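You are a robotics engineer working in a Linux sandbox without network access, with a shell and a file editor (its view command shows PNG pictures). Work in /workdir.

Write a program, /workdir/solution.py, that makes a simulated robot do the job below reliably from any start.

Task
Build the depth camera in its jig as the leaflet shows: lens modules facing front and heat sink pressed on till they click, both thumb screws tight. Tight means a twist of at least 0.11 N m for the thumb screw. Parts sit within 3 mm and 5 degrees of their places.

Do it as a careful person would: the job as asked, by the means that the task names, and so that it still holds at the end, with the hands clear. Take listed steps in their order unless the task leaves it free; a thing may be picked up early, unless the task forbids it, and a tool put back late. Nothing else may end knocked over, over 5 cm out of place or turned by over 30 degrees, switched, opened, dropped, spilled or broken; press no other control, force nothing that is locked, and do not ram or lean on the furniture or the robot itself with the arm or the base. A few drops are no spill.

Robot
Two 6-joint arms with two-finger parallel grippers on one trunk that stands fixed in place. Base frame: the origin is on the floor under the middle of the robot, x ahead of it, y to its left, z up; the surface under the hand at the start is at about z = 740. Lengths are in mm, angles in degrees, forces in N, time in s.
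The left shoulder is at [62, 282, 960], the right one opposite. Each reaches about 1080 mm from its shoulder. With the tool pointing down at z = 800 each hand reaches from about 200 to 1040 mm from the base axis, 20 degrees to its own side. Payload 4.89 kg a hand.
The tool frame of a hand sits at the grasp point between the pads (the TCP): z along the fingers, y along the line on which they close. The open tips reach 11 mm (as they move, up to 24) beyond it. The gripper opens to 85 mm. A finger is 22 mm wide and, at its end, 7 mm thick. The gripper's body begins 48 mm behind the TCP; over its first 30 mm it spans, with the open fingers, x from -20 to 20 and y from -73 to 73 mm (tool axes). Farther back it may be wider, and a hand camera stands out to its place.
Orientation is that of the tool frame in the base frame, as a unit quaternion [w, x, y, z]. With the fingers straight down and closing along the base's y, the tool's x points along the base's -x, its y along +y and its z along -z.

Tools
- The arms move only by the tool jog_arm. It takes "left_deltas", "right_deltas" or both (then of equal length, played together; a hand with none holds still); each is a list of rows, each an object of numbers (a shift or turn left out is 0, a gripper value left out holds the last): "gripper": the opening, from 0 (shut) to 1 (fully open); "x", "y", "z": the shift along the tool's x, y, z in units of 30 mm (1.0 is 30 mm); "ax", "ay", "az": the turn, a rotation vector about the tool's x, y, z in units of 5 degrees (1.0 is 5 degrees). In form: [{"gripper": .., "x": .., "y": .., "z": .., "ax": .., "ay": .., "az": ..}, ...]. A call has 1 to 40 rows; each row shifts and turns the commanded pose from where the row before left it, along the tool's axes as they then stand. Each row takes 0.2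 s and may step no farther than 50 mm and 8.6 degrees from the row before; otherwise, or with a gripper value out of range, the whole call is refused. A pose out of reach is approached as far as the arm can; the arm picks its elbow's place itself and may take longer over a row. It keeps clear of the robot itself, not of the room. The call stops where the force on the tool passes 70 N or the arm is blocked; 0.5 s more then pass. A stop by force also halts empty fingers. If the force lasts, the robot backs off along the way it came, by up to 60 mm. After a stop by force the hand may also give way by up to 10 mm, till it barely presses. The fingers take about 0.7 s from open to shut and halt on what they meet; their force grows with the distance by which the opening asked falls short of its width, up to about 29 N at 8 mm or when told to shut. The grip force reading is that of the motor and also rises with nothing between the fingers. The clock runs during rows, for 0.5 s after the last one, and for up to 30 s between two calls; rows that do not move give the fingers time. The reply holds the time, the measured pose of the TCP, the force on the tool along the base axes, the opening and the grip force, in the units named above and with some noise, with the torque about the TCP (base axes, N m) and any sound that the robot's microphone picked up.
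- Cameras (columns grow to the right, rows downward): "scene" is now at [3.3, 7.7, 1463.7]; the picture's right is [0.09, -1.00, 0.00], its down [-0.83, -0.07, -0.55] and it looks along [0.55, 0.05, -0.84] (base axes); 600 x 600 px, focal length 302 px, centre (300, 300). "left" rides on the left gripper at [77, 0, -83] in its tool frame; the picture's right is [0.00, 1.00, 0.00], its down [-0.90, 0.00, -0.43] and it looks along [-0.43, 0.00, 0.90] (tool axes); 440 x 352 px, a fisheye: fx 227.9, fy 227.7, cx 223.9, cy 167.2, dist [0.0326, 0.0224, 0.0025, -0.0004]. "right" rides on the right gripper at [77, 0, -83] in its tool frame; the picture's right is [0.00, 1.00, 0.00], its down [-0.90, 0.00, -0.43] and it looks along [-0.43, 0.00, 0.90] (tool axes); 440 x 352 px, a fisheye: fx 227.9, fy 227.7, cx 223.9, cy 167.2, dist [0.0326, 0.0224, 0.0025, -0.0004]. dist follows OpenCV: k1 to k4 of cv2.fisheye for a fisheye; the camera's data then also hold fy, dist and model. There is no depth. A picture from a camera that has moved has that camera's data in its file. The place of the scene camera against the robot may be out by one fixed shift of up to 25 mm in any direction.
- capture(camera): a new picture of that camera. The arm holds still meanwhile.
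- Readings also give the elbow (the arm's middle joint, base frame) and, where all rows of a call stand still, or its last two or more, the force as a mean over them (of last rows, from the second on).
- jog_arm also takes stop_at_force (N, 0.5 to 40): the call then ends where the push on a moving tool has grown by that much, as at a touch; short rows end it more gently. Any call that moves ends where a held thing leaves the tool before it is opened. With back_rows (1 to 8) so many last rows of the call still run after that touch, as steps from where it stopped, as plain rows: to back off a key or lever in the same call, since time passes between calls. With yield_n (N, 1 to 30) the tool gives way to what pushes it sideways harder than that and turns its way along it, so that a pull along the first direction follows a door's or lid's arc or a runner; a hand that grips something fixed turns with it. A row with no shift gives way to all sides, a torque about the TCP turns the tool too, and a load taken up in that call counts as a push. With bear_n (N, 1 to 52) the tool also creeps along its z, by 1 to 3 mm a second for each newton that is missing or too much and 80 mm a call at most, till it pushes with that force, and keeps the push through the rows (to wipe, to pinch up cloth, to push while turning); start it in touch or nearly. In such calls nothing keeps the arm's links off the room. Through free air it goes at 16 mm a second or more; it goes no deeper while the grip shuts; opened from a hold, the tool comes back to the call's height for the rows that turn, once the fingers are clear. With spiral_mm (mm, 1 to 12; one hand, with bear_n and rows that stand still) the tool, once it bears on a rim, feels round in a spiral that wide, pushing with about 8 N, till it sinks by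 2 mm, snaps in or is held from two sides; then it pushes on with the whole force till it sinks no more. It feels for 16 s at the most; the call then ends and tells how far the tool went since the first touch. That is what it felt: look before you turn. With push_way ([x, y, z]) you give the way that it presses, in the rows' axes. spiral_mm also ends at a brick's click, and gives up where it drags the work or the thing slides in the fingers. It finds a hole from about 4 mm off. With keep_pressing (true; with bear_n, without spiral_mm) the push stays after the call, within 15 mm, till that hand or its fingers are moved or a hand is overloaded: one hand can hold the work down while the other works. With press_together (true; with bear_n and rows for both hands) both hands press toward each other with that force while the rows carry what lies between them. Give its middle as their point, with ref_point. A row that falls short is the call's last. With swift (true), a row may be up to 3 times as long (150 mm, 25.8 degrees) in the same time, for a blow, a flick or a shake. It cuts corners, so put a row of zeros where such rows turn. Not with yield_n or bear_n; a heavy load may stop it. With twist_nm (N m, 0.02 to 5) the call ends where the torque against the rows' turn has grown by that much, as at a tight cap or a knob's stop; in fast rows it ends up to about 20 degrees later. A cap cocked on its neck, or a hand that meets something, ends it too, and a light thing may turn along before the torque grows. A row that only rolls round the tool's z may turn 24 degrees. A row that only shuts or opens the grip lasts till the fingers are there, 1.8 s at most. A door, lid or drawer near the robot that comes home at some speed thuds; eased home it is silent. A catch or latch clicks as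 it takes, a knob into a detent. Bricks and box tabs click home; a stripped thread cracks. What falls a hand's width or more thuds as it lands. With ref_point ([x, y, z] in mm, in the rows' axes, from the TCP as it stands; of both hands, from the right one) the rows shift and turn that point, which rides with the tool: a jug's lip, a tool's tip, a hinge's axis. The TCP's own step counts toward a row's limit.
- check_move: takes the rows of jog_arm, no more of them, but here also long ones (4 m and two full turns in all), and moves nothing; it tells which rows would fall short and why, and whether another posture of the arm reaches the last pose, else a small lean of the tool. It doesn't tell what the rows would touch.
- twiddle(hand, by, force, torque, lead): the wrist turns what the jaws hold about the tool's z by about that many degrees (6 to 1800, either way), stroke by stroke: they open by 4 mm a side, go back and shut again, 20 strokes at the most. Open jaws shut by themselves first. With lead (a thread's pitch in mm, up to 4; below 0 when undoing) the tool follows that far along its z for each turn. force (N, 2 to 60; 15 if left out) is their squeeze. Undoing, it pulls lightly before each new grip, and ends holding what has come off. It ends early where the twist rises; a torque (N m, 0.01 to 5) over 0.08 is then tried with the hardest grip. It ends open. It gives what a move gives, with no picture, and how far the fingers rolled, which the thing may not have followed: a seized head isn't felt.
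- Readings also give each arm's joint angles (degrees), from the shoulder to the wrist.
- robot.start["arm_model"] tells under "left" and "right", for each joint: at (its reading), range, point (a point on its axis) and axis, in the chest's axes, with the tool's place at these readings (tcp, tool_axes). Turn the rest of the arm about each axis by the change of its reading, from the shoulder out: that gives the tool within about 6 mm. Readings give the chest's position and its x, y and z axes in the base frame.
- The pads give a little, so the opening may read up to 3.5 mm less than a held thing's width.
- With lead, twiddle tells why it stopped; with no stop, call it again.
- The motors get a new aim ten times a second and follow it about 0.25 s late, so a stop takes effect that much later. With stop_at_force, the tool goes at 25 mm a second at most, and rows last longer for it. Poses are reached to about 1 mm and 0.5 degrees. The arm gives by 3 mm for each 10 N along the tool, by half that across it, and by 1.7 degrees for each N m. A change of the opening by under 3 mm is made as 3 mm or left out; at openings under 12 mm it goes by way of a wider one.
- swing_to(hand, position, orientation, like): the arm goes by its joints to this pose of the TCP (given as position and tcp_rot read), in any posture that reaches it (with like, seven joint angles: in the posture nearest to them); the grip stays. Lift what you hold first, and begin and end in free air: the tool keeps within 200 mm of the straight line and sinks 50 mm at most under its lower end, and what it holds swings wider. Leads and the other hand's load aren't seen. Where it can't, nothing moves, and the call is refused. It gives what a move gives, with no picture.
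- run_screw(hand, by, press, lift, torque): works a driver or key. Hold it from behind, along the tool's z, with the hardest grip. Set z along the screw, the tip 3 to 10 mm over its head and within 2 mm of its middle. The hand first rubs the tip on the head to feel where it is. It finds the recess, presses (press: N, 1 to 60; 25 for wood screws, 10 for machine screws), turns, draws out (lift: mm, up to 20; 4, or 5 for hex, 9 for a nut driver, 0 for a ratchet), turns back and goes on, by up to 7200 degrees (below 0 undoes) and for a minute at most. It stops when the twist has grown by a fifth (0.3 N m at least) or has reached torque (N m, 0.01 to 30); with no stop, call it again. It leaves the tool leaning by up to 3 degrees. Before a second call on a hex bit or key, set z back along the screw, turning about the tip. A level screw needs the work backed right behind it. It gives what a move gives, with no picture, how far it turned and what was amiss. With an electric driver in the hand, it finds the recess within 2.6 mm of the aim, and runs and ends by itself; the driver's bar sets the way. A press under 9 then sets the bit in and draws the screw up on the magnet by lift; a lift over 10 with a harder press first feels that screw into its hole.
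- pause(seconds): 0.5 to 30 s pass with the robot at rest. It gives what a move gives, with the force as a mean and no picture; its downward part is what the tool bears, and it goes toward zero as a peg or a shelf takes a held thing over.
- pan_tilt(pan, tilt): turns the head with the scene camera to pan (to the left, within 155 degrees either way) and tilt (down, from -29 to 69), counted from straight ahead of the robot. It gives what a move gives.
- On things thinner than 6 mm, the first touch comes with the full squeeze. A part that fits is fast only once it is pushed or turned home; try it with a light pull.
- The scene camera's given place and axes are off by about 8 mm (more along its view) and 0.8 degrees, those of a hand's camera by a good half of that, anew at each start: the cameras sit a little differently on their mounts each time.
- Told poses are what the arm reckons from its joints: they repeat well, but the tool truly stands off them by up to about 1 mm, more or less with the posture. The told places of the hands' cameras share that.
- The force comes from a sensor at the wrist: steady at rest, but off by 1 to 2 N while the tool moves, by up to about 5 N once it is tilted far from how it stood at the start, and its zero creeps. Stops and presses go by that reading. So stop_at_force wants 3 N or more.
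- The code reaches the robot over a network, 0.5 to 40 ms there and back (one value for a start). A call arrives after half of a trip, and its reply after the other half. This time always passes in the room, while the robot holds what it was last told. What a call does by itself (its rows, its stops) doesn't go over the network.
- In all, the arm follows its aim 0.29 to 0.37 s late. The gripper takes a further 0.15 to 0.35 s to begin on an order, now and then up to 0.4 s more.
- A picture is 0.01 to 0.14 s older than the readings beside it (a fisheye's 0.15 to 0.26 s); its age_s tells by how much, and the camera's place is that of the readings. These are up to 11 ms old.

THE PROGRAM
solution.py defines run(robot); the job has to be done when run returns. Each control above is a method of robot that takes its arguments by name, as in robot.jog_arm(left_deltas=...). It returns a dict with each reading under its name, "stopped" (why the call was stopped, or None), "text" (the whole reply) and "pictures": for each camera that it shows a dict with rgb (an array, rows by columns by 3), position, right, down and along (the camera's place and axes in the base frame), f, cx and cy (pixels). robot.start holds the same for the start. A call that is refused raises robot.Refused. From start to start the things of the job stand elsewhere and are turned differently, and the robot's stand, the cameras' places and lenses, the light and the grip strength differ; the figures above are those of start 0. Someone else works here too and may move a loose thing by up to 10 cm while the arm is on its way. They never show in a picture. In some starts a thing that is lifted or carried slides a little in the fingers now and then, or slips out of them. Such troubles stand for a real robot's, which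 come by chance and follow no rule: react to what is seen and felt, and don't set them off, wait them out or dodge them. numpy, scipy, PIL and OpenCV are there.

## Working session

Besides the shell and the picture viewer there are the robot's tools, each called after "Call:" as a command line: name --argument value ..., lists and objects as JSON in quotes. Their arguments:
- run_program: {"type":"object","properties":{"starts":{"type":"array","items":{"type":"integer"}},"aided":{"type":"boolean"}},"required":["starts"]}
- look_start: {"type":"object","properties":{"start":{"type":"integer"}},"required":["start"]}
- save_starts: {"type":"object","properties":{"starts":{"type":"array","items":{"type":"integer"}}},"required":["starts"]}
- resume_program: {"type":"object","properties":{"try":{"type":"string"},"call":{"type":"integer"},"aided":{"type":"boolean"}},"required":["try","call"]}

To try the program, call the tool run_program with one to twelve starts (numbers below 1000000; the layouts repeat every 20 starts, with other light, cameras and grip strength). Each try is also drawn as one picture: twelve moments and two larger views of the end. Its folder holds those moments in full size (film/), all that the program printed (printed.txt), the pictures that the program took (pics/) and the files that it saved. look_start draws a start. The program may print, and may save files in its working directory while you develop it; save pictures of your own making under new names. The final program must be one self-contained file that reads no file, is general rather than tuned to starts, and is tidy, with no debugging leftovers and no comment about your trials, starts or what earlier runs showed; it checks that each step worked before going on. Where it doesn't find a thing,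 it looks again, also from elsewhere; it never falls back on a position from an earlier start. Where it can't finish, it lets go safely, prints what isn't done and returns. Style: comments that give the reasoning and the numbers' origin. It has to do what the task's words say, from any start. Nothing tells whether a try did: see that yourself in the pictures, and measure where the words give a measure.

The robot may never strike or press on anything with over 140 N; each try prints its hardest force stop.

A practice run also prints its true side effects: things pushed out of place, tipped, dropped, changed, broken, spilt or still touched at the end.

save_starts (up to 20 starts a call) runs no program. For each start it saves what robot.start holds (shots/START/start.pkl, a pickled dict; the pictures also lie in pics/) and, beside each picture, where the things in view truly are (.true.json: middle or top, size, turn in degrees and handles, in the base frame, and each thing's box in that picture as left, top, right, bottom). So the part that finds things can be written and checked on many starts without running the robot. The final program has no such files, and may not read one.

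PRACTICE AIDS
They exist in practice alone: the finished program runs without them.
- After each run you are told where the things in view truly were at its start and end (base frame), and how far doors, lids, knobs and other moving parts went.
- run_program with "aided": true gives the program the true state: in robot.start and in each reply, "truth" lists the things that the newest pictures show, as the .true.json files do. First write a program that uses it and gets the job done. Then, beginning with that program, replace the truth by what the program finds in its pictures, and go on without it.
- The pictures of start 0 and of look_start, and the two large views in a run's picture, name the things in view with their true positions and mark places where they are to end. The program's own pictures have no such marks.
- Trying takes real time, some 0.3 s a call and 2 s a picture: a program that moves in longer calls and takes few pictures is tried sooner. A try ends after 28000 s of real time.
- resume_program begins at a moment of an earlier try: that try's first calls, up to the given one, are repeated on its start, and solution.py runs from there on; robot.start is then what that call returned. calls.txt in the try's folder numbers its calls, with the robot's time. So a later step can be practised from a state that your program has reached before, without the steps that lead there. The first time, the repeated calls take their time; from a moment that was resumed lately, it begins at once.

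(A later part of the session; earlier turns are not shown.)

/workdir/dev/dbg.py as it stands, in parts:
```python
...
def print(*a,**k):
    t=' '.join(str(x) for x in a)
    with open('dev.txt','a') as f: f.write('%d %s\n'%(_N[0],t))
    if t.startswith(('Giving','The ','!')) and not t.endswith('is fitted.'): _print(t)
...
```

```bash
cd /workdir && cat src/j_job.py
```

```text
# ---------------------------------------------------------------------------
# The job.
# ---------------------------------------------------------------------------
PRESS = 30.0         # N: the task says that push fits take 24 N at the most; these click at about 19
TWIST = 0.16         # N m: the 0.11 asked for, and a margin for the wrist's sensor
PITCH = 0.8          # mm: the thumb screws are M5


class Hold:
    """A part in a hand. Its pose is counted in the tool frame."""

    def __init__(self, arm, grip, pose):
        self.arm, self.grip = arm, grip
        self.pose = self.as_taken = pose
        self.width, self.down = arm.gap, -arm.pose[2, :3]

    @property
    def firm(self):
        return self.arm.gap > self.width - 2


def take_hold(bench, arm, part, grip, opening):
    view = bench.look(arm, part.pose @ grip.pose @ shift(z=-STAND_OFF), opening)
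    screens = bench.screens(part, part.middle)
    # One view can't tell height from distance, so it corrects only the place on the bench.
    T, share = fit(part.shape, part.pose, [view], [1, 1, 0.05, 0.01, 0.01, 1], (4, 3, 2, 1.5, 1.2), screens, shift(*part.middle))
    print("hover", part.name, fmt(inv(part.pose) @ T), "share %.2f paint %.2f" % (share, paint_share(part.shape, T, [view], screens))) #DEV
    if share < 0.3 or paint_share(part.shape, T, [view], screens) < 0 or apart(T, part.pose)[0] > 3:
        raise Trouble("it is no longer where it was")
    part.pose = T
    goal = T @ grip.pose
    arm.creep(goal @ shift(z=-STAND_OFF / 2), goal)
    missed = (inv(arm.pose) @ goal)[:3, 3]
    # The hardest grip is needed only at the seat. 5 mm short gives 18 N, which flings less should the part slip.
    gap = arm.grip(0 if grip.seats else grip.width - 5)
    print("gripped", gap, arm.state[arm.side + "_finger_force"], arm.force, "missed", missed.round(2)) #DEV
    if abs(gap - grip.width) > 2.5:
        arm.grip(opening)
        raise Trouble(f"the fingers shut to {gap} mm, not to {grip.width}")
    # The pads centre the part between them; along them it stays where it was.
    part.hold = Hold(arm, grip, shift(*missed * (1, 0, 1)) @ inv(grip.pose))


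def in_hand(part, view):
    """The part's pose in the tool frame, checked in a picture. Between the pads it slides only the way that it weighs."""
    hold, about = part.hold, view.tool @ shift(z=20)
    downs = np.array([hold.down, -view.tool[2, :3]]) * (1, 0, 1)
    ways = unit(downs if angle(*downs) > 15 else downs[:1])

    def fitted(slide):
        T, share = fit(part.shape, view.tool @ shift(*slide) @ hold.as_taken, [view], [0.4, 0.3, 0.4, 0.3, 1, 0.3],
                       (2, 1.5, 1.2), about=about)
        return T, share - 0.08 * slide.any()    # most parts don't slide, and chance fits come that near

    T, share = max(map(fitted, [0 * UP] + [far * way for way in ways for far in np.arange(1.5, 10, 1.5)]), key=lambda result: result[1])
    print("in hand", part.name, fmt(inv(about) @ T @ inv(hold.as_taken) @ shift(z=20)), "%.2f" % share, "paint %.2f" % paint_share(part.shape, T, [view]), "gap", view.gap) #DEV
    note(kind='in_hand', part=part.name, held=hold.as_taken, tool=view.tool, tight=inv(view.tool) @ T, loose=inv(view.tool) @ T) #DEV
    return inv(view.tool) @ T


def carry(bench, part, target):
    """Lifts the part, takes it to that pose in the air and looks at it there. Gives the view."""
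    hold, arm = part.hold, part.hold.arm
    arm.move(shift(z=10) @ arm.aim, step=5.0, stop_at_force=15)
    bench.travel(arm, target @ inv(hold.pose), load=apply(hold.pose, part.shape.hull))
    view = arm.look()
    if not hold.firm:
        raise Trouble("it has slipped out of the fingers")
    hold.pose = in_hand(part, view)
    return view


def lower(arm, goal, entry):
    """Goes straight down to the goal or to a touch, which may come from the height entry on. Gives the height left."""
    start = entry + 9    # the part may have slid down by that much unseen
    if (arm.aim - goal)[2, 3] > start:
        arm.creep(shift(z=start) @ goal)
    # Slowly where a touch is to be expected: at 3.5 mm a second the arm's lag adds only 2 N to it.
    heights = [(arm.aim - goal)[2, 3]]
    while heights[-1] > -3:
        heights.append(heights[-1] - (2.5 if 8 < heights[-1] < entry - 4 else 0.7))
    arm.play([shift(z=z) @ goal for z in heights[1:]], stop_at_force=3.5)
    return (arm.pose - goal)[2, 3]


def feel(arm, part, idle):
    """Slides the part over the rim that it touches, under a push of 4 N. Tells whether it sank in."""
    rim, start = arm.pose[2, 3], shift(z=-4 * GIVE) @ arm.aim
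    for step in part.sweep:
        arm.play([shift(*part.base.pose[:3, :3] @ step) @ start] * 3)
        print("   feel", np.round(step[:2], 1), "z %.2f F" % (arm.pose[2, 3] - rim), (arm.force - idle).round(1)) #DEV
        if arm.pose[2, 3] < rim - 1:
            return True
        if np.linalg.norm((arm.force - idle)[:2]) > 6:    # more than friction: it is caught on something
            break
    return False


def measure_base(bench, part, views, others=()):
    """Measures anew what the part goes onto, near its seat. The board has 1.4 mm of play all round on its pins."""
    base, place = part.base, part.home[:3, 3]
    others = bench.screens(base, place) + list(others)
    starts = [(0, 0)] + [(x, y) for x in (-1.5, 1.5) for y in (-1.5, 1.5) if isinstance(base, Board)]
    return max((fit(base.shape, shift(*start) @ base.pose, views, [0.7, 0.7, 0.05, 0.01, 0.01, 0.4], others=others, about=shift(*place))
                for start in starts), key=lambda result: result[1])


def insert(bench, part, target):
    """Sets the part onto its seat, and presses it home if it clicks. It stays in the hand."""
    hold, arm = part.hold, part.hold.arm
    seat = inv(part.base.pose) @ target
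    for aside in part.asides:
        view = carry(bench, part, shift(z=part.hover) @ target)
        # The base is measured in the same picture as the part, so that the camera's own error drops out.
        base, share = measure_base(bench, part, [view], [(part.shape, view.tool @ hold.pose)])
        print("base", fmt(inv(part.base.pose) @ base), "%.2f" % share) #DEV
        goal, idle = base @ seat @ aside @ inv(hold.pose), arm.force
        for _ in range(4):    # the opening may have more than one step
            height = lower(arm, goal, part.entry) - part.loose
            print("lowered %.2f" % height, "aside", fmt(aside), "dxy", (arm.pose - goal)[:2, 3].round(2), "F", (arm.force - idle).round(1), arm.state[arm.side + "_torque"]) #DEV
            if height < part.slack or not feel(arm, part, idle):
                break
            goal = shift(*(arm.aim - goal)[:2, 3]) @ goal
        if height < part.slack and (not part.clicks or press(arm, part, idle)):
            part.pose = arm.pose @ hold.pose
            return
    part.misfits += 1
    raise Trouble("it does not go into its seat")


def press(arm, part, idle):
    """Presses down in steps of 6 N, and eases off again. Tells whether the part clicked."""
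    clicks, start = arm.clicks, arm.pose[2, 3]
    for _ in range(12):
        push = (arm.force - idle)[2]
        print("   press z %.2f F" % arm.pose[2, 3], (arm.force - idle).round(1)) #DEV
        if arm.clicks > clicks or push > PRESS - 2 or arm.pose[2, 3] < start - part.slack - 4:
            break
        arm.play([shift(z=-GIVE * min(6.0, PRESS - push) * t) @ arm.aim for t in (0.5, 1, 1)])
    arm.play([shift(z=GIVE * max(0.0, (arm.force - idle)[2])) @ arm.aim] * 2)
    part.clicked = arm.clicks > clicks
    return part.clicked


def tighten(arm, part):
    """Turns the screw in until it is tight."""
    # The thread takes 4.5 mm, or about 2050 degrees; half as much again is allowed for it to catch.
    left = 3100
    while left > 0:
        reply = arm.call("twiddle", hand=arm.side, by=1080, force=15, torque=TWIST, lead=PITCH)
        arm.aim, part.hold = arm.pose, None    # it ends with open fingers
        left -= max(abs(reply.get("fingers rolled", 0)), 360)
        print("twiddled z %.2f" % (arm.pose[2, 3] - part.home[2, 3]), "dxy", (arm.pose - part.home)[:2, 3].round(2), reply["stopped"], arm.force, left) #DEV
        if reply["stopped"]:
            if "torque asked for" in reply["stopped"]:
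                return
            break
    raise Trouble("it has not come tight")


def let_go(arm, part):
    """Opens the fingers just enough, if they hold the part, and draws them back."""
    if part.hold and part.hold.arm is arm:
        arm.grip(arm.gap + part.release)
        part.hold = None
    arm.move(arm.aim @ shift(z=-10), arm.aim @ shift(z=-35), step=12)


def set_down(bench, part, target):
    hold = part.hold
    carry(bench, part, shift(z=part.hover) @ target)
    lower(hold.arm, target @ inv(hold.pose), 3)
    part.pose = hold.arm.pose @ hold.pose


def hand_over(bench, part, target):
    """Passes the part to the other hand, which takes it as it has to be held at its seat."""
    given, giver, taker, origin = part.hold, part.hold.arm, bench.other(part.hold.arm), part.pose
    carry(bench, part, target)
    part.pose = part.plain(giver.pose @ given.pose)

    def cost(grip):
        # The fingers are 22 mm wide.
        beside = abs((inv(part.pose @ grip.pose) @ giver.pose)[0, 3]) > 27
        return grip.cost + awkwardness(bench, taker, part.pose @ grip.pose) if grip.seats and beside else np.inf

    grip = min(part.grips, key=cost)
    bench.parked.discard(taker.side)
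    try:
        # Straight behind the grip the camera sees the plate edge on, so the first look is from farther out.
        views = [bench.look(taker, shift(y=out * taker.sign) @ part.pose @ grip.pose @ shift(x=along, z=-70), grip.width + 20)
                 for out, along in ((80, 40), (0, -20))]
        part.pose, share = fit(part.shape, part.pose, views, [2] * 6, (4, 3, 2, 1.5, 1.2), [(hand_shape(round(giver.gap, 1)), giver.pose)])
        print("hand over", fmt(inv(part.pose) @ part.plain(giver.pose @ given.pose)), "%.2f" % share) #DEV
        take_hold(bench, taker, part, grip, grip.width + 20)
    except Trouble:
        part.pose = origin
        taker.play(taker.route([taker.aim @ shift(z=-80)], 12))
        bench.park(taker)
        raise
    # Should it have to be put down again, then on its foot.
    part.pose = min(resting_poses(part, grip, free_places(bench, taker, part)), key=lambda rest: rest[0], default=(0, origin))[1]
    giver.grip(giver.gap + 14)
    giver.move(giver.aim @ shift(z=-10), giver.aim @ shift(z=-80), step=12)
    bench.park(giver)


def nudge(bench, arm, part):
    """Pushes a part that can't be gripped where it lies into the open."""
    first, last = way_out(bench, arm, part)
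    print("nudge", part.name, fmt(first), (last - first)[:3, 3].round()) #DEV
    bench.travel(arm, shift(z=30) @ first, 0)
    if lower(arm, shift(z=3) @ first, 0) < 1:
        stopped = arm.play(arm.route([last], 3), stop_at_force=8)
        print("nudged", stopped, arm.force, fmt(arm.pose)) #DEV
        part.pose = shift(*(arm.pose - first)[:2, 3]) @ part.pose
        arm.play([shift(*3 * unit((first - last)[:3, 3])) @ arm.aim])
    arm.move(shift(z=30) @ arm.aim, step=8)
    part.last_seen = part.middle


def confirm(bench, arm, part):
    """Measures the part at its seat."""
    views = bench.look_closely(arm, apply(part.home, part.shape.centre), CLOSE_LOOKS)
    if isinstance(part.base, Part):
        # The board and the cover can shift a little under the fingers; what is fitted to them goes along.
        base, share = measure_base(bench, part, views, [(part.shape, part.home)])
        print("base now", fmt(inv(part.base.home) @ base), "%.2f" % share) #DEV
        for other in bench.parts:
            if other.base is part.base and other.seated:
                other.pose = base @ inv(part.base.pose) @ other.pose
        part.base.pose = base
    home = min((part.home @ s for s in part.symmetries), key=lambda T: apart(T, part.pose)[1])
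    middle = apply(home, part.shape.centre)
    screens = bench.screens(part, middle)
    tilt = 0.3 if isinstance(part, Screw) else 1.5    # a screw's own outline tells little of its tilt
    starts = [(0, 0, 0), (0, 0, 3), (0, 0, 6)] + [(x, y, 0) for x in (-1.5, 1.5) for y in (-1.5, 1.5)]
    part.pose, share = max((fit(part.shape, shift(*start) @ home, views, [2, 2, 2, tilt, tilt, 2], others=screens, about=shift(*middle))
                            for start in starts), key=lambda result: result[1])
    beside, above, turned = part.off_seat()
    print("confirm", part.name, fmt(inv(home) @ part.pose), "beside %.1f above %.1f turned %.1f share %.2f" % (beside, above, turned, share), "paint %.2f" % paint_share(part.shape, part.pose, views)) #DEV
    if part.clicked:    # its socket has it, and tells its place better than the pictures do
        part.pose = home
    elif share < 0.3:
        raise Trouble("it is not to be seen at its seat")
    # The task allows 3 mm and 5 degrees; the rest is left for the error of this measure.
    elif np.hypot(beside, max(above, 0)) > 2.4 or turned > 4:
        raise Trouble(f"it is {beside:.1f} mm beside its seat, {above:.1f} mm above it and turned by {turned:.0f} degrees")
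    # The seats are level and at known heights, more exactly so than the pictures tell.
    part.pose = shift(*part.pose[:2, 3], home[2, 3]) @ turn(z=heading(part.pose[:3, 0]))


def attempt(bench, part):
    """Brings the part one step nearer to being fitted. Tells whether it is fitted now."""
    arm = bench.find(part)
    beside, above, turned = part.off_seat()
    screw = isinstance(part, Screw)
    in_seat = beside < (4 if screw else 1.5) and above < part.loose + 2 and turned < (22 if screw else 4)
    if in_seat and not (screw or part.clicks):
        with suppress(Trouble):
            confirm(bench, arm, part)
            return True
        in_seat = False
    if in_seat and screw:
        part.pose = shift(z=np.clip(above, 0, part.loose)) @ part.home
    chosen = plan(bench, arm, part, in_seat)
    if chosen is None:
        nudge(bench, arm, part)
        return False
    (grip, opening, target, purpose), idle = chosen, arm.force
    try:
        take_hold(bench, arm, part, grip, opening)
        if purpose == "hand over":
            hand_over(bench, part, target)
            arm, target = part.hold.arm, part.home
        if purpose == "rest":
            set_down(bench, part, target)
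        elif not in_seat:
            insert(bench, part, target)
        elif part.clicks:
            press(arm, part, idle)
        hold = part.hold
        # A screw that has slid in the fingers is left standing in its hole, to be taken anew.
        final = purpose != "rest" and hold.grip.seats and not (screw and apart(hold.pose, hold.as_taken)[0] > 1.5)
        if final and screw:
            tighten(arm, part)
        let_go(arm, part)
    except Trouble:
        recover(bench, part.hold.arm if part.hold else arm, part)
        raise
    part.last_seen = part.middle
    if final:
        confirm(bench, arm, part)
    return final


def recover(bench, arm, part):
    """Leaves the part at rest and the hand empty and clear, whatever went wrong."""
    hold = part.hold
    if hold and hold.firm:
        try:
            set_down(bench, part, part.pose)    # where it was taken from
        except Trouble:
            if hold.firm:
                arm.play([shift(z=-z) @ arm.aim for z in np.arange(2, 100, 2)], stop_at_force=4)
                part.pose = arm.pose @ hold.pose
        part.last_seen = part.middle
    if hold and not hold.firm:
        part.fall(arm.pose @ hold.pose)
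    try:
        let_go(arm, part)
    except Trouble:
        arm.play(arm.route([shift(z=40) @ arm.aim], 10))


def install(bench, part):
    troubles = 0
    for _ in range(16):
        try:
            if attempt(bench, part):
                part.seated = True
                print(f"The {part.name} is fitted.")
                return
        except Trouble as trouble:
            print(f"The {part.name}: {trouble}.")
            troubles += 1
            if troubles == 9 or isinstance(trouble, Lost):
                break
    raise Trouble(f"the {part.name} could not be fitted")


def run(robot):
    bench = Bench(robot)
    try:
        bench.survey()
        for part in bench.parts:
            install(bench, part)
    except (Trouble, robot.Refused) as trouble:
        print(f"Giving up: {trouble}. Not fitted: " + ", ".join(part.name for part in bench.parts if not part.seated) + ".")
    for arm in bench.arms.values():
        try:
            bench.park(arm)
        except (Trouble, robot.Refused) as trouble:
            print(f"The {arm.side} arm is not parked: {trouble}.")
```

```bash
cd /workdir && cat dev/dbg.py dev/drop.py dev/x4.py dev/data.py dev/r3.py dev/sh.sh dev/c11.py; ls dev runs
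```

```text
# ---- dev only
import json as _json, time as _time
_LOG=open('calls.jsonl','w') if not globals().get('OFFLINE') else None
_call=Arm.call
def _logged(self,control,**a):
    import sys
    t=_time.time(); r=_call(self,control,**a); _N[0]+=1
    f=sys._getframe(1); names=[]
    while f and len(names)<7: names.append(f.f_code.co_name); f=f.f_back
    d={k:v for k,v in r.items() if k not in('pictures',)}
    d.update(bias=0,control=control,side=self.side,stack=names,aim=self.aim.round(4).tolist(),mount=self.mount_error.round(5).tolist(),offset=self.offset.tolist(),gap=self.gap,real=_time.time()-t,
             args={k:(len(v) if k.endswith('deltas') else v) for k,v in a.items()},tag=getattr(self,'tag',None))
    _LOG.write(_json.dumps(d,default=lambda o:np.asarray(o).tolist())+'\n'); _LOG.flush()
    for line in ([] if control=="check_move" else r["text"].split("\n")):
        if not line.startswith(('clock','left_','right_','chest','head pan','left joints','right joints','stopped in row','strokes','stops so far')) and line.strip() and line!='taken': print('   >>',r.get('clock'),line[:300])
    return r
if _LOG: Arm.call=_logged
_N=[0]
def note(**d):
    if _LOG:
        with open('notes.jsonl','a') as f: f.write(_json.dumps(dict(d,call=_N[0]),default=lambda o:np.asarray(o).tolist())+'\n')
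_print=print
def print(*a,**k):
    t=' '.join(str(x) for x in a)
    with open('dev.txt','a') as f: f.write('%d %s\n'%(_N[0],t))
    if t.startswith(('Giving','The ','!')) and not t.endswith('is fitted.'): _print(t)
def fmt(T): return '%s %s'%(np.round(T[:3,3],2).tolist(),np.round(rotvec(T),2).tolist())

class Resumed:
    def __init__(s,robot):
        s.r=robot; st=dict(robot.start)
        if len(st.get('pictures',{}))<3:
            st=dict(robot.pause(seconds=.5)); st['pictures']={}; tr={}
            for c in('scene','left','right'):
                r=robot.capture(camera=c); st['pictures'][c]=r['pictures'][c]
                for t in r.get('truth',[]): tr[t['name'],str(t.get('centre'))]=t
            st['truth']=list(tr.values())
            st['arm_model']={h:{'point':[[60,y,0]]} for h,y in(('left',420),('right',-420))}
        s.start=st
    def __getattr__(s,n): return getattr(s.r,n)

# ---- dev only: forced drops
import traceback
_DR={}; _RNG=[None]; P_DROP={'face plate':.85}; P_ELSE=.45
_travel=Bench.travel; _follow=Arm.follow
def _travel2(self,arm,goal,gap=None,load=None):
    part=next((p for p in self.parts if p.hold and p.hold.arm is arm),None)
    if load is not None and part and part.name not in _DR and np.linalg.norm((goal-arm.aim)[:2,3])>60:
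        _DR[part.name]=1
        arm.drop_next=_RNG[0].random()<P_DROP.get(part.name,P_ELSE)
    _travel(self,arm,goal,gap,load)
def _follow2(self,poses,gap=None,**o):
    if getattr(self,'drop_next',False):
        self.drop_next=False
        k=int(_RNG[0].integers(1,len(poses)+1)); poses=(poses+poses[-1:]*3)[:k+3]
        rows=self.rows(poses); rows[k-1]['gripper']=float((self.gap+10)/85)
        self.call('jog_arm',**{self.side+'_deltas':rows[:40]}); self.aim=self.pose; self.grip(0)
        raise Trouble('DROP row %d'%k)
    _follow(self,poses,gap,**o)
Bench.travel=_travel2; Arm.follow=_follow2
def run(robot):
    _RNG[0]=np.random.default_rng(int(abs(robot.start['pictures']['scene']['rgb'].astype(float).sum()))%100000)
    bench=Bench(robot); bench.survey()
    for part in bench.parts:
        try: install(bench,part)
        except Exception as e:
            if isinstance(e,Trouble): print('! FAILED',e)
            else: print('! CRASH',traceback.format_exc()[-700:])
            if isinstance(part,(Board,Cover)): break
            for a in bench.arms.values(): a.aim=a.pose; a.grip(40)
            part.hold=None
    for arm in bench.arms.values(): bench.park(arm)

def resume_bench(robot,done):
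    robot=Resumed(robot); bench=Bench(robot)
    for a in bench.arms.values(): a.aim=a.pose; a.move(shift(z=max(0,950-a.pose[2,3]))@a.aim,gap=85)
    parts=bench.parts; bench.parts=parts[done:]; bench.survey(); bench.parts=parts
    for p in parts[:done]: p.pose=p.home; p.seated=True
    return bench
def tr(bench,name):
    a=bench.arms['right']; print('! truth',[(t['centre'],t['yaw'],t['tilt']) for t in a.state.get('truth',[]) if t['name']==name])
def run(robot):
    bench=resume_bench(robot,5); p=bench.parts[5]
    p.trail=np.linspace((555,-164,800),(570,-120,800),30); p.tilts=p.tilts+[45]
    install(bench,p); tr(bench,p.name)
import sys,glob,json,os,pickle,time
sys.path.insert(0,'/workdir/dev')
from logs import *
OFFLINE=True
for _f in sorted(glob.glob('/workdir/src/*.py')): exec(compile(open(_f).read(),_f,'exec'))
def fmt(T): return '%s %s'%(np.round(T[:3,3],2).tolist(),np.round(rotvec(T),2).tolist())
def note(**d): pass
def tile(ims,cols):
    H=max(i.shape[0] for i in ims);W=max(i.shape[1] for i in ims)
    M=np.zeros((H*((len(ims)+cols-1)//cols),W*cols,3),np.uint8)
    for k,i in enumerate(ims): M[k//cols*H:k//cols*H+i.shape[0],k%cols*W:k%cols*W+i.shape[1]]=i
    return M
class FakeArm:
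    def __init__(s,side): s.side=side; s.gap=85; s.mount_error=np.eye(4); s.sign=1 if side=='left' else -1; s.offset=np.zeros(3)
def rundir(s): return [d for d in glob.glob(f'/workdir/runs/0*_start{s}') if d.split('/')[-1][:3] in('009','010','011')][0]
def load(run,mounts=True,logged=False):
    s=None
    if isinstance(run,int): s=run; run=rundir(run)
    arms={k:FakeArm(k) for k in('left','right')}; V=[]
    C=calls(run); st={}
    for n,c in enumerate(C):
        if 'left_tcp_rot' in c: st=c
        c['st']=st; c['n']=n+1
    for c,(_,f) in zip([c for c in C if c['control']=='capture'],caps(run)):
        p=json.load(open(f[:-4]+'.json')); p['rgb']=cv2.imread(f)[...,::-1].copy(); a=arms[c['side']]; a.gap=c['gap']
        if logged: a.mount_error=np.array(c['mount']); a.offset=np.array(c.get('offset',[0,0,0]))
        w,x,y,z=c['st'].get(a.side+'_tcp_rot',[0,0,1,0]); a.pose=pose(np.array(c['st'].get(a.side+'_position',[0,0,0]))+a.offset,Rotation.from_quat([x,y,z,w]).as_matrix())
        if 'bias' not in c:  # logs made while the told place counted
            a.pose=frame(p['position']+a.offset,p['along'],p['down'])@inv(MOUNT)
        v=View(p,a); v.call=c['n']; v.tag=c['tag'] or ''; v.truth=c.get('truth',[]); v.name=f.split('/')[-1][:-4]; v.stack=c['stack']; v.file=f; V.append(v)
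    if mounts and s is not None and os.path.exists('/workdir/dev/mounts.pkl'):
        M=pickle.load(open('/workdir/dev/mounts.pkl','rb'))
        for k in arms: arms[k].mount_error,arms[k].case=M[s,k]
        for k,a in arms.items():
            a.offset=np.array([0,0,750-a.case[2,3]]); a.case=shift(*a.offset)@a.case
            for v in V:
                if v.arm is a: v.tool=shift(*a.offset)@v.tool
    for a in arms.values():
        B=[bench_colour(v.rgb) for v in V if v.arm is a][:5] if s is None else [bench_colour(v.rgb) for v in V if v.arm is a and v.tag in('first','calib')]
        if B: a.white=np.median(B,0)
    return arms,V
def true(V,name):
    return [t for v in V for t in v.truth if t['name']==name]
def overlay(v,shape,T,sc=4,pad=8,reach=1.5,others=(),size=None,dots=True):
    m=Matches(v,shape,T,reach,others); q=v.project(apply(T,m.points))
    if not len(q): return np.zeros((10,10,3),np.uint8)
    lo=np.maximum(q.min(0).astype(int)-pad,0); hi=q.max(0).astype(int)+pad
    if size: sc=size/max(hi-lo)
    im=cv2.resize((255*(v.rgb[lo[1]:hi[1],lo[0]:hi[0],::-1]/255.)**.7).astype(np.uint8),None,fx=sc,fy=sc,interpolation=cv2.INTER_CUBIC)
    if dots:
        for p,ww in zip(q,m.agreement()): cv2.circle(im,tuple(((p-lo+.5)*sc*16-8).astype(int)),14,(0,255,0) if ww>.3 else (0,0,255),-1,cv2.LINE_AA,4)
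    return im[::-1,::-1].copy()
def label(im,t):
    im=np.ascontiguousarray(im); cv2.putText(im,str(t),(2,12),0,.45,(0,0,0),3); cv2.putText(im,str(t),(2,12),0,.45,(0,255,255),1); return im
def crop(v,P,mm,size=220):
    P=np.array(P,float); c=v.project(P[None])[0]; r=mm*228/np.linalg.norm(v.pose[:3,3]-P)
    s=size/(2*r); M=np.array([[-s,0,size/2+s*c[0]],[0,-s,size/2+s*c[1]]])
    return (255*(cv2.warpAffine(v.rgb[...,::-1],M,(size,size),flags=cv2.INTER_CUBIC)/255.)**.8).astype(np.uint8)
exec(open('/workdir/dev/data.py').read())
# r3 run first last x y z mm [size]: crops by call number
if os.path.exists('v/a.png'): os.remove('v/a.png')
run='runs/'+sys.argv[1].replace('runs/',''); arms,V=load(run,logged=True); a,b=int(sys.argv[2]),int(sys.argv[3]); P=[float(x) for x in sys.argv[4:7]]; mm=float(sys.argv[7])
size=int(sys.argv[8]) if len(sys.argv)>8 else 300
ims=[label(crop(v,P,mm,size),'%d '%v.call+[s for s in v.stack if s not in('look','look_closely','<listcomp>')][0]) for v in V if a<=v.call<=b and np.linalg.norm(v.tool[:3,3]-P)<260]
print(len(ims)); cv2.imwrite('v/a.png',tile(ims,min(len(ims),1280//size)))
#!/bin/bash
# sh.sh run first last : dev lines in that call range
awk -v a=$2 -v b=$3 '$1>=a && $1<=b' /workdir/runs/$1/dev.txt | grep -v "feel\|press z\|stops so far" | sed -E 's/; the commanded pose.*//; s/ \(the readings are from after the stop\)//; s/stopped in row/row/' | cut -c1-${4:-200}
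# offline: survey sightings + plans
exec(open('/workdir/dev/data.py').read())
PADS=pickle.load(open('dev/pads.pkl','rb')); PADS={k:shift(z=745-T[2,3])@T for k,T in PADS.items()}
TRUE={Board:'circuit board',Lens:'lens module',Sink:'heat sink',Plate:'face plate',Cover:'camera cover',Screw:'thumb screw'}
def mkbench(s):
    arms,V=load(s)
    class Rb: start=pickle.load(open(f'/workdir/shots/{s}/start.pkl','rb'))
    b=Bench(Rb); b.case.pose=arms['left'].case
    for k in b.pads: b.pads[k].pose=PADS[s,k]
    return b,V
if __name__=='__main__' and sys.argv[0].endswith('c11.py'):
  _p=print
  for s in eval(sys.argv[1]):
    b,V=mkbench(s); views=[v for v in V if v.tag=='survey']; t0=time.time()
    for part in sorted(b.parts,key=lambda p:isinstance(p,Sink)):
        L=[]; print=lambda *a:L.append(a); S=b.sightings(part,views); print=_p
        part.pose=S[0] if S else None
        tr=np.array([t['centre'] for t in true(views,TRUE[type(part)])])
        d=[np.linalg.norm(tr-apply(T,part.shape.centre),axis=1).min() for T in S]
        ms=sorted([m for m,_ in L[0][2]],reverse=True)
        if not d or d[0]>13 or (len(ms)>1 and ms[0]-ms[1]<.25 and d[1:2]>[20]): print(s,part.name,np.round(d),L[0][2])
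    print(s,'%.0fs'%(time.time()-t0),flush=True)
dev:
K4.pkl
R8.pkl
S3.pkl
base.py
c1.py
c10.py
c11.py
c12.py
c13.py
c2.py
c3.py
c4.py
c5.py
c6.py
c7.py
c8.py
c8.sh
c9.py
core0.py
data.py
dbg.py
drop.py
e1.py
e2.py
e3.py
k.py
k1.py
k10.py
k11.py
k12.py
k2.py
k3.py
k4.py
k5.py
k6.py
k7.py
k8.py
k9.py
logs.py
m1.py
m2.py
m3.py
m4.py
m5.py
m6.py
m7.py
mounts.pkl
p1.py
p2.py
p3.py
pads.pkl
r1.py
r2.py
r3.py
r4.py
s1.py
s2.py
s3.py
s4.py
sh.sh
st.py
t1.py
t2.py
t3.py
t4.py
tl.py
x1.py
x2.py
x3.py
x4.py

runs:
002_start1
003_start3
004_start19
005_start19
006_start19
007_start19
008_start19
009_start12
009_start13
009_start4
009_start5
010_start0
010_start1
010_start2
010_start3
010_start6
010_start7
010_start8
010_start9
011_start10
011_start11
011_start14
011_start15
011_start16
011_start17
011_start18
011_start19
012_start19
013_start22
013_start23
013_start26
013_start27
014_start22
015_start26
016_start40
016_start41
016_start42
016_start43
016_start44
016_start45
016_start46
016_start47
016_start48
016_start49
016_start50
016_start51
017_start46
018_start40
019_start40
020_start52
020_start53
020_start54
020_start55
020_start56
020_start57
020_start58
020_start59
020_start60
020_start61
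020_start62
020_start63
```

```bash
cd /workdir && for s in 54 55 60; do echo "== $s"; grep -n "heat sink" runs/020_start$s/dev.txt | cut -d: -f2- | cut -c1-230 | head -32; done
```

```text
== 54
28 sightings heat sink [(1.52, [612.0, 371.0, 753.0]), (0.83, [798.0, 150.0, 761.0]), (-0.25, [723.0, 278.0, 759.0]), (0.3, [678.0, 694.0, 753.0]), (0.12, [546.0, 504.0, 749.0])]
238 make_out heat sink [612. 371. 753.] -> [613.66, 372.27, 745.0] [-0.01, 0.02, 108.14] tilt 0 sure 0.70
239 plan heat sink cost 1 open 50 seat pick [613.66, 372.28, 775.13] [28.37, -177.74, 0.02] lean 0 roll 9 end [665.05, 29.66, 791.12] [0.21, -180.0, 0.0] lean 0 roll 22 room 7.0
241 hover heat sink [0.31, -0.18, -0.0] [0.0, 0.0, 0.06] share 0.76 paint 0.35
248 The heat sink: DROP row 11.
252 sightings heat sink [(0.61, [825.0, -110.0, 758.0]), (0.95, [819.0, 10.0, 757.0]), (0.63, [810.0, 151.0, 760.0]), (0.75, [571.0, 2.0, 756.0]), (0.02, [484.0, 26.0, 752.0])]
263 make_out heat sink [819.  10. 757.] -> [818.57, 9.42, 761.23] [-128.7, -125.83, -0.0] tilt 180 sure 0.41
272 make_out heat sink [571.   2. 756.] -> [578.38, -4.44, 758.31] [-95.63, -77.06, 65.02] tilt 112 sure 0.32
281 make_out heat sink [810. 151. 760.] -> [818.66, 142.7, 740.0] [0.0, -0.01, 87.53] tilt 0 sure 0.32
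285 sightings heat sink [(0.59, [805.0, 124.0, 753.0]), (0.54, [807.0, 181.0, 754.0]), (0.03, [526.0, 507.0, 749.0]), (0.43, [714.0, 95.0, 756.0])]
294 make_out heat sink [805. 124. 753.] -> [824.92, 138.04, 748.35] [18.53, -22.0, -90.75] tilt 26 sure 0.33
303 make_out heat sink [807. 181. 754.] -> [824.06, 146.42, 744.92] [-24.75, -21.8, 86.23] tilt 30 sure 0.31
312 make_out heat sink [714.  95. 756.] -> [703.3, 87.54, 749.01] [-3.82, -88.84, -152.53] tilt 60 sure 0.27
317 sightings heat sink [(0.66, [648.0, 72.0, 759.0]), (0.48, [804.0, -6.0, 754.0]), (0.03, [619.0, 181.0, 755.0]), (-0.47, [524.0, 209.0, 753.0]), (-0.07, [663.0, 195.0, 762.0])]
327 make_out heat sink [648.  72. 759.] -> [642.92, 63.01, 760.32] [0.0, 0.01, -167.92] tilt 0 sure 0.39
338 make_out heat sink [804.  -6. 754.] -> [825.88, 0.34, 751.06] [53.99, -46.24, -82.45] tilt 64 sure 0.35
347 make_out heat sink [619. 181. 755.] -> [621.98, 199.39, 758.7] [105.01, 21.38, 9.45] tilt 107 sure 0.00
359 sightings heat sink [(0.47, [575.0, 503.0, 753.0]), (-0.17, [464.0, 510.0, 751.0]), (0.57, [628.0, 102.0, 748.0]), (-0.1, [699.0, 212.0, 754.0]), (-0.14, [807.0, 175.0, 759.0])]
368 make_out heat sink [628. 102. 748.] -> [602.5, 87.36, 750.05] [-61.53, 4.43, 7.14] tilt 62 sure 0.22
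377 make_out heat sink [575. 503. 753.] -> [574.36, 517.45, 750.73] [114.04, -8.52, 5.84] tilt 114 sure 0.15
386 make_out heat sink [699. 212. 754.] -> [700.72, 228.54, 754.55] [104.84, 19.35, 10.98] tilt 106 sure 0.00
399 sightings heat sink [(0.0, [657.0, 190.0, 755.0]), (-0.14, [626.0, 175.0, 764.0]), (0.36, [642.0, 73.0, 749.0]), (0.05, [571.0, 39.0, 750.0])]
409 make_out heat sink [642.  73. 749.] -> [642.78, 63.09, 760.65] [0.0, -0.0, 12.12] tilt 0 sure 0.29
418 make_out heat sink [571.  39. 750.] -> [576.91, 53.2, 749.0] [69.5, -68.95, -68.95] tilt 90 sure 0.45
427 make_out heat sink [657. 190. 755.] -> [678.17, 198.8, 770.43] [-53.05, 142.19, 91.83] tilt 118 sure 0.00
427 The heat sink: the heat sink is nowhere to be seen.
427 ! FAILED the heat sink could not be fitted
== 55
28 sightings heat sink [(1.56, [705.0, 325.0, 753.0]), (0.74, [941.0, 251.0, 752.0]), (0.67, [929.0, 215.0, 763.0]), (0.35, [898.0, 26.0, 756.0]), (0.51, [516.0, 32.0, 758.0])]
239 make_out heat sink [705. 325. 753.] -> [705.56, 329.07, 745.0] [-0.0, 0.0, 3.33] tilt 0 sure 0.54
243 sightings heat sink [(1.64, [704.0, 325.0, 753.0]), (0.67, [658.0, 456.0, 747.0]), (0.25, [596.0, 456.0, 751.0]), (0.52, [924.0, 221.0, 766.0]), (0.45, [935.0, 262.0, 751.0])]
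252 make_out heat sink [704. 325. 753.] -> [705.99, 318.5, 754.0] [4.11, -125.37, -125.37] tilt 90 sure 0.67
253 plan heat sink cost 70 open 50 rest pick [704.24, 345.21, 771.77] [97.05, 103.63, -40.2] lean 45 roll -92 end [637.21, 282.75, 771.78] [-0.0, -135.0, -0.0] lean 45 roll 0 room 2.5
255 hover heat sink [-0.17, -0.0, 0.92] [0.0, 0.06, 0.0] share 0.33 paint 0.20
260 in hand heat sink [-1.6, 0.0, 0.68] [0.02, 0.12, -0.02] 0.26 paint 0.91 gap 35.9
273 make_out heat sink [619. 283. 752.] -> [610.94, 282.65, 754.0] [68.99, 69.73, 69.75] tilt 90 sure 0.66
274 plan heat sink cost 75 open 50 rest pick [637.7, 282.94, 771.77] [0.74, -135.0, 0.29] lean 45 roll 1 end [665.67, 318.29, 771.88] [-151.23, 40.52, 62.64] lean 45 roll 147 room 2.6
276 hover heat sink [0.19, 0.0, -0.22] [-0.0, -0.31, -0.0] share 0.64 paint 0.62
282 The heat sink: the left arm stopped: stopped in row 7 (left hand): the held thing left the tool; the commanded pose is now the measured one.
286 sightings heat sink [(1.23, [607.0, 281.0, 752.0]), (0.5, [623.0, 454.0, 750.0]), (0.28, [590.0, 547.0, 751.0]), (0.71, [673.0, 455.0, 749.0])]
295 make_out heat sink [607. 281. 752.] -> [596.16, 276.93, 754.0] [60.38, 81.61, 81.61] tilt 90 sure 0.68
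296 plan heat sink cost 72 open 50 rest pick [621.76, 284.76, 771.77] [158.8, 23.74, -65.78] lean 45 roll -163 end [637.21, 282.75, 771.78] [-0.0, -135.0, -0.0] lean 45 roll 0 room 2.6
298 hover heat sink [0.1, -0.01, 1.16] [0.0, -0.17, -0.0] share 0.36 paint -0.21
299 The heat sink: it is no longer where it was.
308 make_out heat sink [605. 280. 754.] -> [596.09, 276.93, 754.0] [60.44, 81.53, 81.53] tilt 90 sure 0.75
309 plan heat sink cost 72 open 50 rest pick [621.7, 284.71, 771.77] [158.85, 23.59, -65.8] lean 45 roll -163 end [637.21, 282.75, 771.78] [-0.0, -135.0, -0.0] lean 45 roll 0 room 2.6
311 hover heat sink [-0.2, -0.01, 0.99] [0.0, 0.02, -0.0] share 0.33 paint -0.19
312 The heat sink: it is no longer where it was.
321 make_out heat sink [605. 280. 754.] -> [595.99, 276.76, 754.0] [60.38, 81.63, 81.63] tilt 90 sure 0.68
322 plan heat sink cost 72 open 50 rest pick [621.59, 284.6, 771.77] [158.78, 23.77, -65.78] lean 45 roll -163 end [637.21, 282.75, 771.78] [-0.0, -135.0, -0.0] lean 45 roll 0 room 2.6
324 hover heat sink [0.02, -0.02, 1.88] [0.0, -0.09, -0.0] share 0.33 paint -0.18
325 The heat sink: it is no longer where it was.
334 make_out heat sink [604. 279. 754.] -> [604.51, 279.14, 764.15] [105.61, 145.76, -0.0] tilt 180 sure 0.59
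338 sightings heat sink [(1.23, [601.0, 279.0, 754.0]), (0.38, [573.0, 455.0, 751.0]), (0.46, [627.0, 455.0, 749.0]), (0.54, [641.0, 453.0, 751.0])]
347 make_out heat sink [601. 279. 754.] -> [604.84, 279.21, 762.71] [142.28, -110.24, 0.0] tilt 180 sure 0.51
356 make_out heat sink [641. 453. 751.] -> [674.65, 456.54, 760.54] [-180.0, -0.24, 0.0] tilt 180 sure 0.08
365 make_out heat sink [627. 455. 749.] -> [672.33, 455.5, 761.11] [14.26, -179.43, 0.0] tilt 180 sure 0.08
369 sightings heat sink [(1.1, [605.0, 280.0, 752.0]), (0.73, [942.0, 250.0, 751.0]), (0.35, [919.0, 207.0, 759.0]), (0.29, [900.0, 36.0, 767.0]), (-0.0, [563.0, 540.0, 752.0])]
378 make_out heat sink [605. 280. 752.] -> [596.05, 277.41, 764.06] [84.34, 112.84, 49.49] tilt 131 sure 0.31
389 make_out heat sink [942. 250. 751.] -> [943.91, 258.98, 757.9] [-24.51, -87.55, -24.53] tilt 90 sure 0.00
== 60
28 sightings heat sink [(0.56, [879.0, 342.0, 752.0]), (0.93, [685.0, 344.0, 747.0]), (0.44, [855.0, 269.0, 753.0]), (0.36, [746.0, 87.0, 754.0]), (0.06, [516.0, 592.0, 752.0])]
37 make_out heat sink [685. 344. 747.] -> [688.24, 344.1, 745.0] [-0.01, 0.01, -95.83] tilt 0 sure 0.76
265 make_out heat sink [688. 344. 754.] -> [688.26, 344.02, 745.0] [0.0, 0.01, 84.07] tilt 0 sure 0.81
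266 plan heat sink cost 1 open 50 seat pick [688.26, 344.03, 775.13] [-9.32, -179.75, 0.01] lean 0 roll -11 end [715.71, 30.11, 791.07] [-0.12, -180.0, 0.0] lean 0 roll 21 room 6.8
268 hover heat sink [-0.01, -0.25, -0.0] [0.0, -0.0, -0.16] share 0.80 paint 0.45
275 The heat sink: DROP row 9.
279 sightings heat sink [(0.69, [880.0, -45.0, 757.0]), (0.85, [710.0, 130.0, 755.0]), (0.48, [885.0, -69.0, 755.0]), (0.37, [872.0, 41.0, 761.0]), (0.39, [698.0, 30.0, 766.0])]
288 make_out heat sink [710. 130. 755.] -> [719.45, 150.03, 760.79] [101.93, -73.95, -53.44] tilt 118 sure 0.46
302 make_out heat sink [880. -45. 757.] -> [879.38, -14.43, 755.38] [53.17, -48.79, -78.0] tilt 66 sure 0.31
317 make_out heat sink [885. -69. 755.] -> [883.28, -83.38, 758.97] [-104.78, 5.58, -27.63] tilt 103 sure 0.17
321 sightings heat sink [(0.58, [877.0, 340.0, 757.0]), (0.41, [870.0, 302.0, 752.0]), (0.36, [624.0, 101.0, 762.0]), (0.49, [627.0, 504.0, 748.0]), (0.21, [861.0, 260.0, 754.0])]
330 make_out heat sink [877. 340. 757.] -> [902.31, 342.6, 758.15] [13.48, -93.66, -114.86] tilt 76 sure 0.08
339 make_out heat sink [627. 504. 748.] -> [624.76, 506.12, 757.7] [179.97, 3.17, 0.01] tilt 180 sure 0.02
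348 make_out heat sink [870. 302. 752.] -> [907.22, 283.64, 755.77] [87.05, -87.12, -57.05] tilt 114 sure 0.56
353 sightings heat sink [(1.13, [706.0, 143.0, 756.0]), (0.77, [556.0, 175.0, 756.0]), (0.43, [671.0, -52.0, 752.0]), (0.08, [700.0, 36.0, 764.0]), (0.06, [878.0, 5.0, 754.0])]
363 make_out heat sink [706. 143. 756.] -> [699.82, 147.79, 750.42] [63.9, 71.19, 86.9] tilt 84 sure 0.61
364 plan heat sink cost 107 open 50 rest pick [720.82, 150.1, 773.38] [-170.84, -22.51, 37.4] lean 25 roll -154 end [603.79, 329.93, 768.33] [31.29, -116.78, 18.07] lean 60 roll 25 room 5.0
366 hover heat sink [-0.53, -0.1, 1.46] [-0.02, -0.21, -0.02] share 0.27 paint 0.49
367 The heat sink: it is no longer where it was.
376 make_out heat sink [708. 150. 751.] -> [719.13, 151.8, 761.67] [106.33, -70.33, -56.27] tilt 118 sure 0.00
380 sightings heat sink [(0.52, [677.0, -33.0, 752.0]), (0.62, [876.0, 4.0, 754.0]), (0.63, [877.0, 98.0, 757.0]), (0.63, [873.0, 139.0, 764.0]), (0.56, [697.0, 30.0, 765.0])]
391 make_out heat sink [877.  98. 757.] -> [899.46, 135.37, 755.89] [68.47, -70.53, -70.53] tilt 90 sure 0.32
402 make_out heat sink [873. 139. 764.] -> [894.23, 148.66, 764.07] [130.06, -117.64, -27.89] tilt 162 sure 0.26
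414 make_out heat sink [876.   4. 754.] -> [877.83, 10.08, 749.15] [22.39, -21.15, -88.98] tilt 28 sure 0.33
418 sightings heat sink [(0.76, [881.0, 283.0, 759.0]), (0.43, [617.0, 502.0, 750.0]), (0.52, [883.0, 325.0, 756.0]), (0.21, [586.0, 504.0, 749.0]), (0.37, [625.0, 100.0, 762.0])]
427 make_out heat sink [881. 283. 759.] -> [893.06, 290.94, 748.83] [18.15, -24.72, 85.81] tilt 28 sure 0.27
436 make_out heat sink [883. 325. 756.] -> [907.98, 285.68, 760.26] [80.14, -75.67, -69.48] tilt 100 sure 0.31
445 make_out heat sink [617. 502. 750.] -> [623.64, 506.6, 759.91] [179.94, 4.69, 0.0] tilt 180 sure 0.13
450 sightings heat sink [(1.06, [704.0, 136.0, 758.0]), (0.31, [626.0, 161.0, 757.0]), (-0.02, [672.0, -49.0, 750.0]), (0.07, [700.0, 35.0, 765.0]), (0.16, [875.0, -19.0, 759.0])]
460 make_out heat sink [704. 136. 758.] -> [719.17, 151.21, 759.22] [103.08, -73.84, -54.31] tilt 118 sure 0.43
469 make_out heat sink [626. 161. 757.] -> [663.23, 173.02, 764.77] [118.68, 7.99, -12.13] tilt 119 sure 0.00
481 make_out heat sink [875. -19. 759.] -> [871.64, -2.21, 743.68] [36.23, 35.86, 82.47] tilt 46 sure 0.58
```

```bash
cd /workdir && python3 dev/r3.py 020_start55 239 311 605 280 754 35 210 && cp v/a.png v/s55.png && python3 dev/r3.py 020_start55 28 252 705 325 754 35 210 && cp v/a.png v/s55a.png && python3 dev/r3.py 020_start54 248 409 641 64 769 40 210 && cp v/a.png v/s54.png && python3 dev/r3.py 020_start60 276 376 709 149 752 40 210 && cp v/a.png v/s60.png; python3 - <<'E'
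import cv2,numpy as np
ims=[cv2.imread(f'/workdir/v/{n}.png') for n in('s55a','s55','s54','s60')]
print([i.shape for i in ims])
W=max(i.shape[1] for i in ims)
cv2.imwrite('/workdir/v/a.png',np.vstack([np.pad(i[:420],((0,4),(0,W-i.shape[1]),(0,0))) for i in ims]))
E
```

```text
22
32
45
15
[(1260, 1260, 3), (840, 1260, 3), (1680, 1260, 3), (630, 1260, 3)]
```

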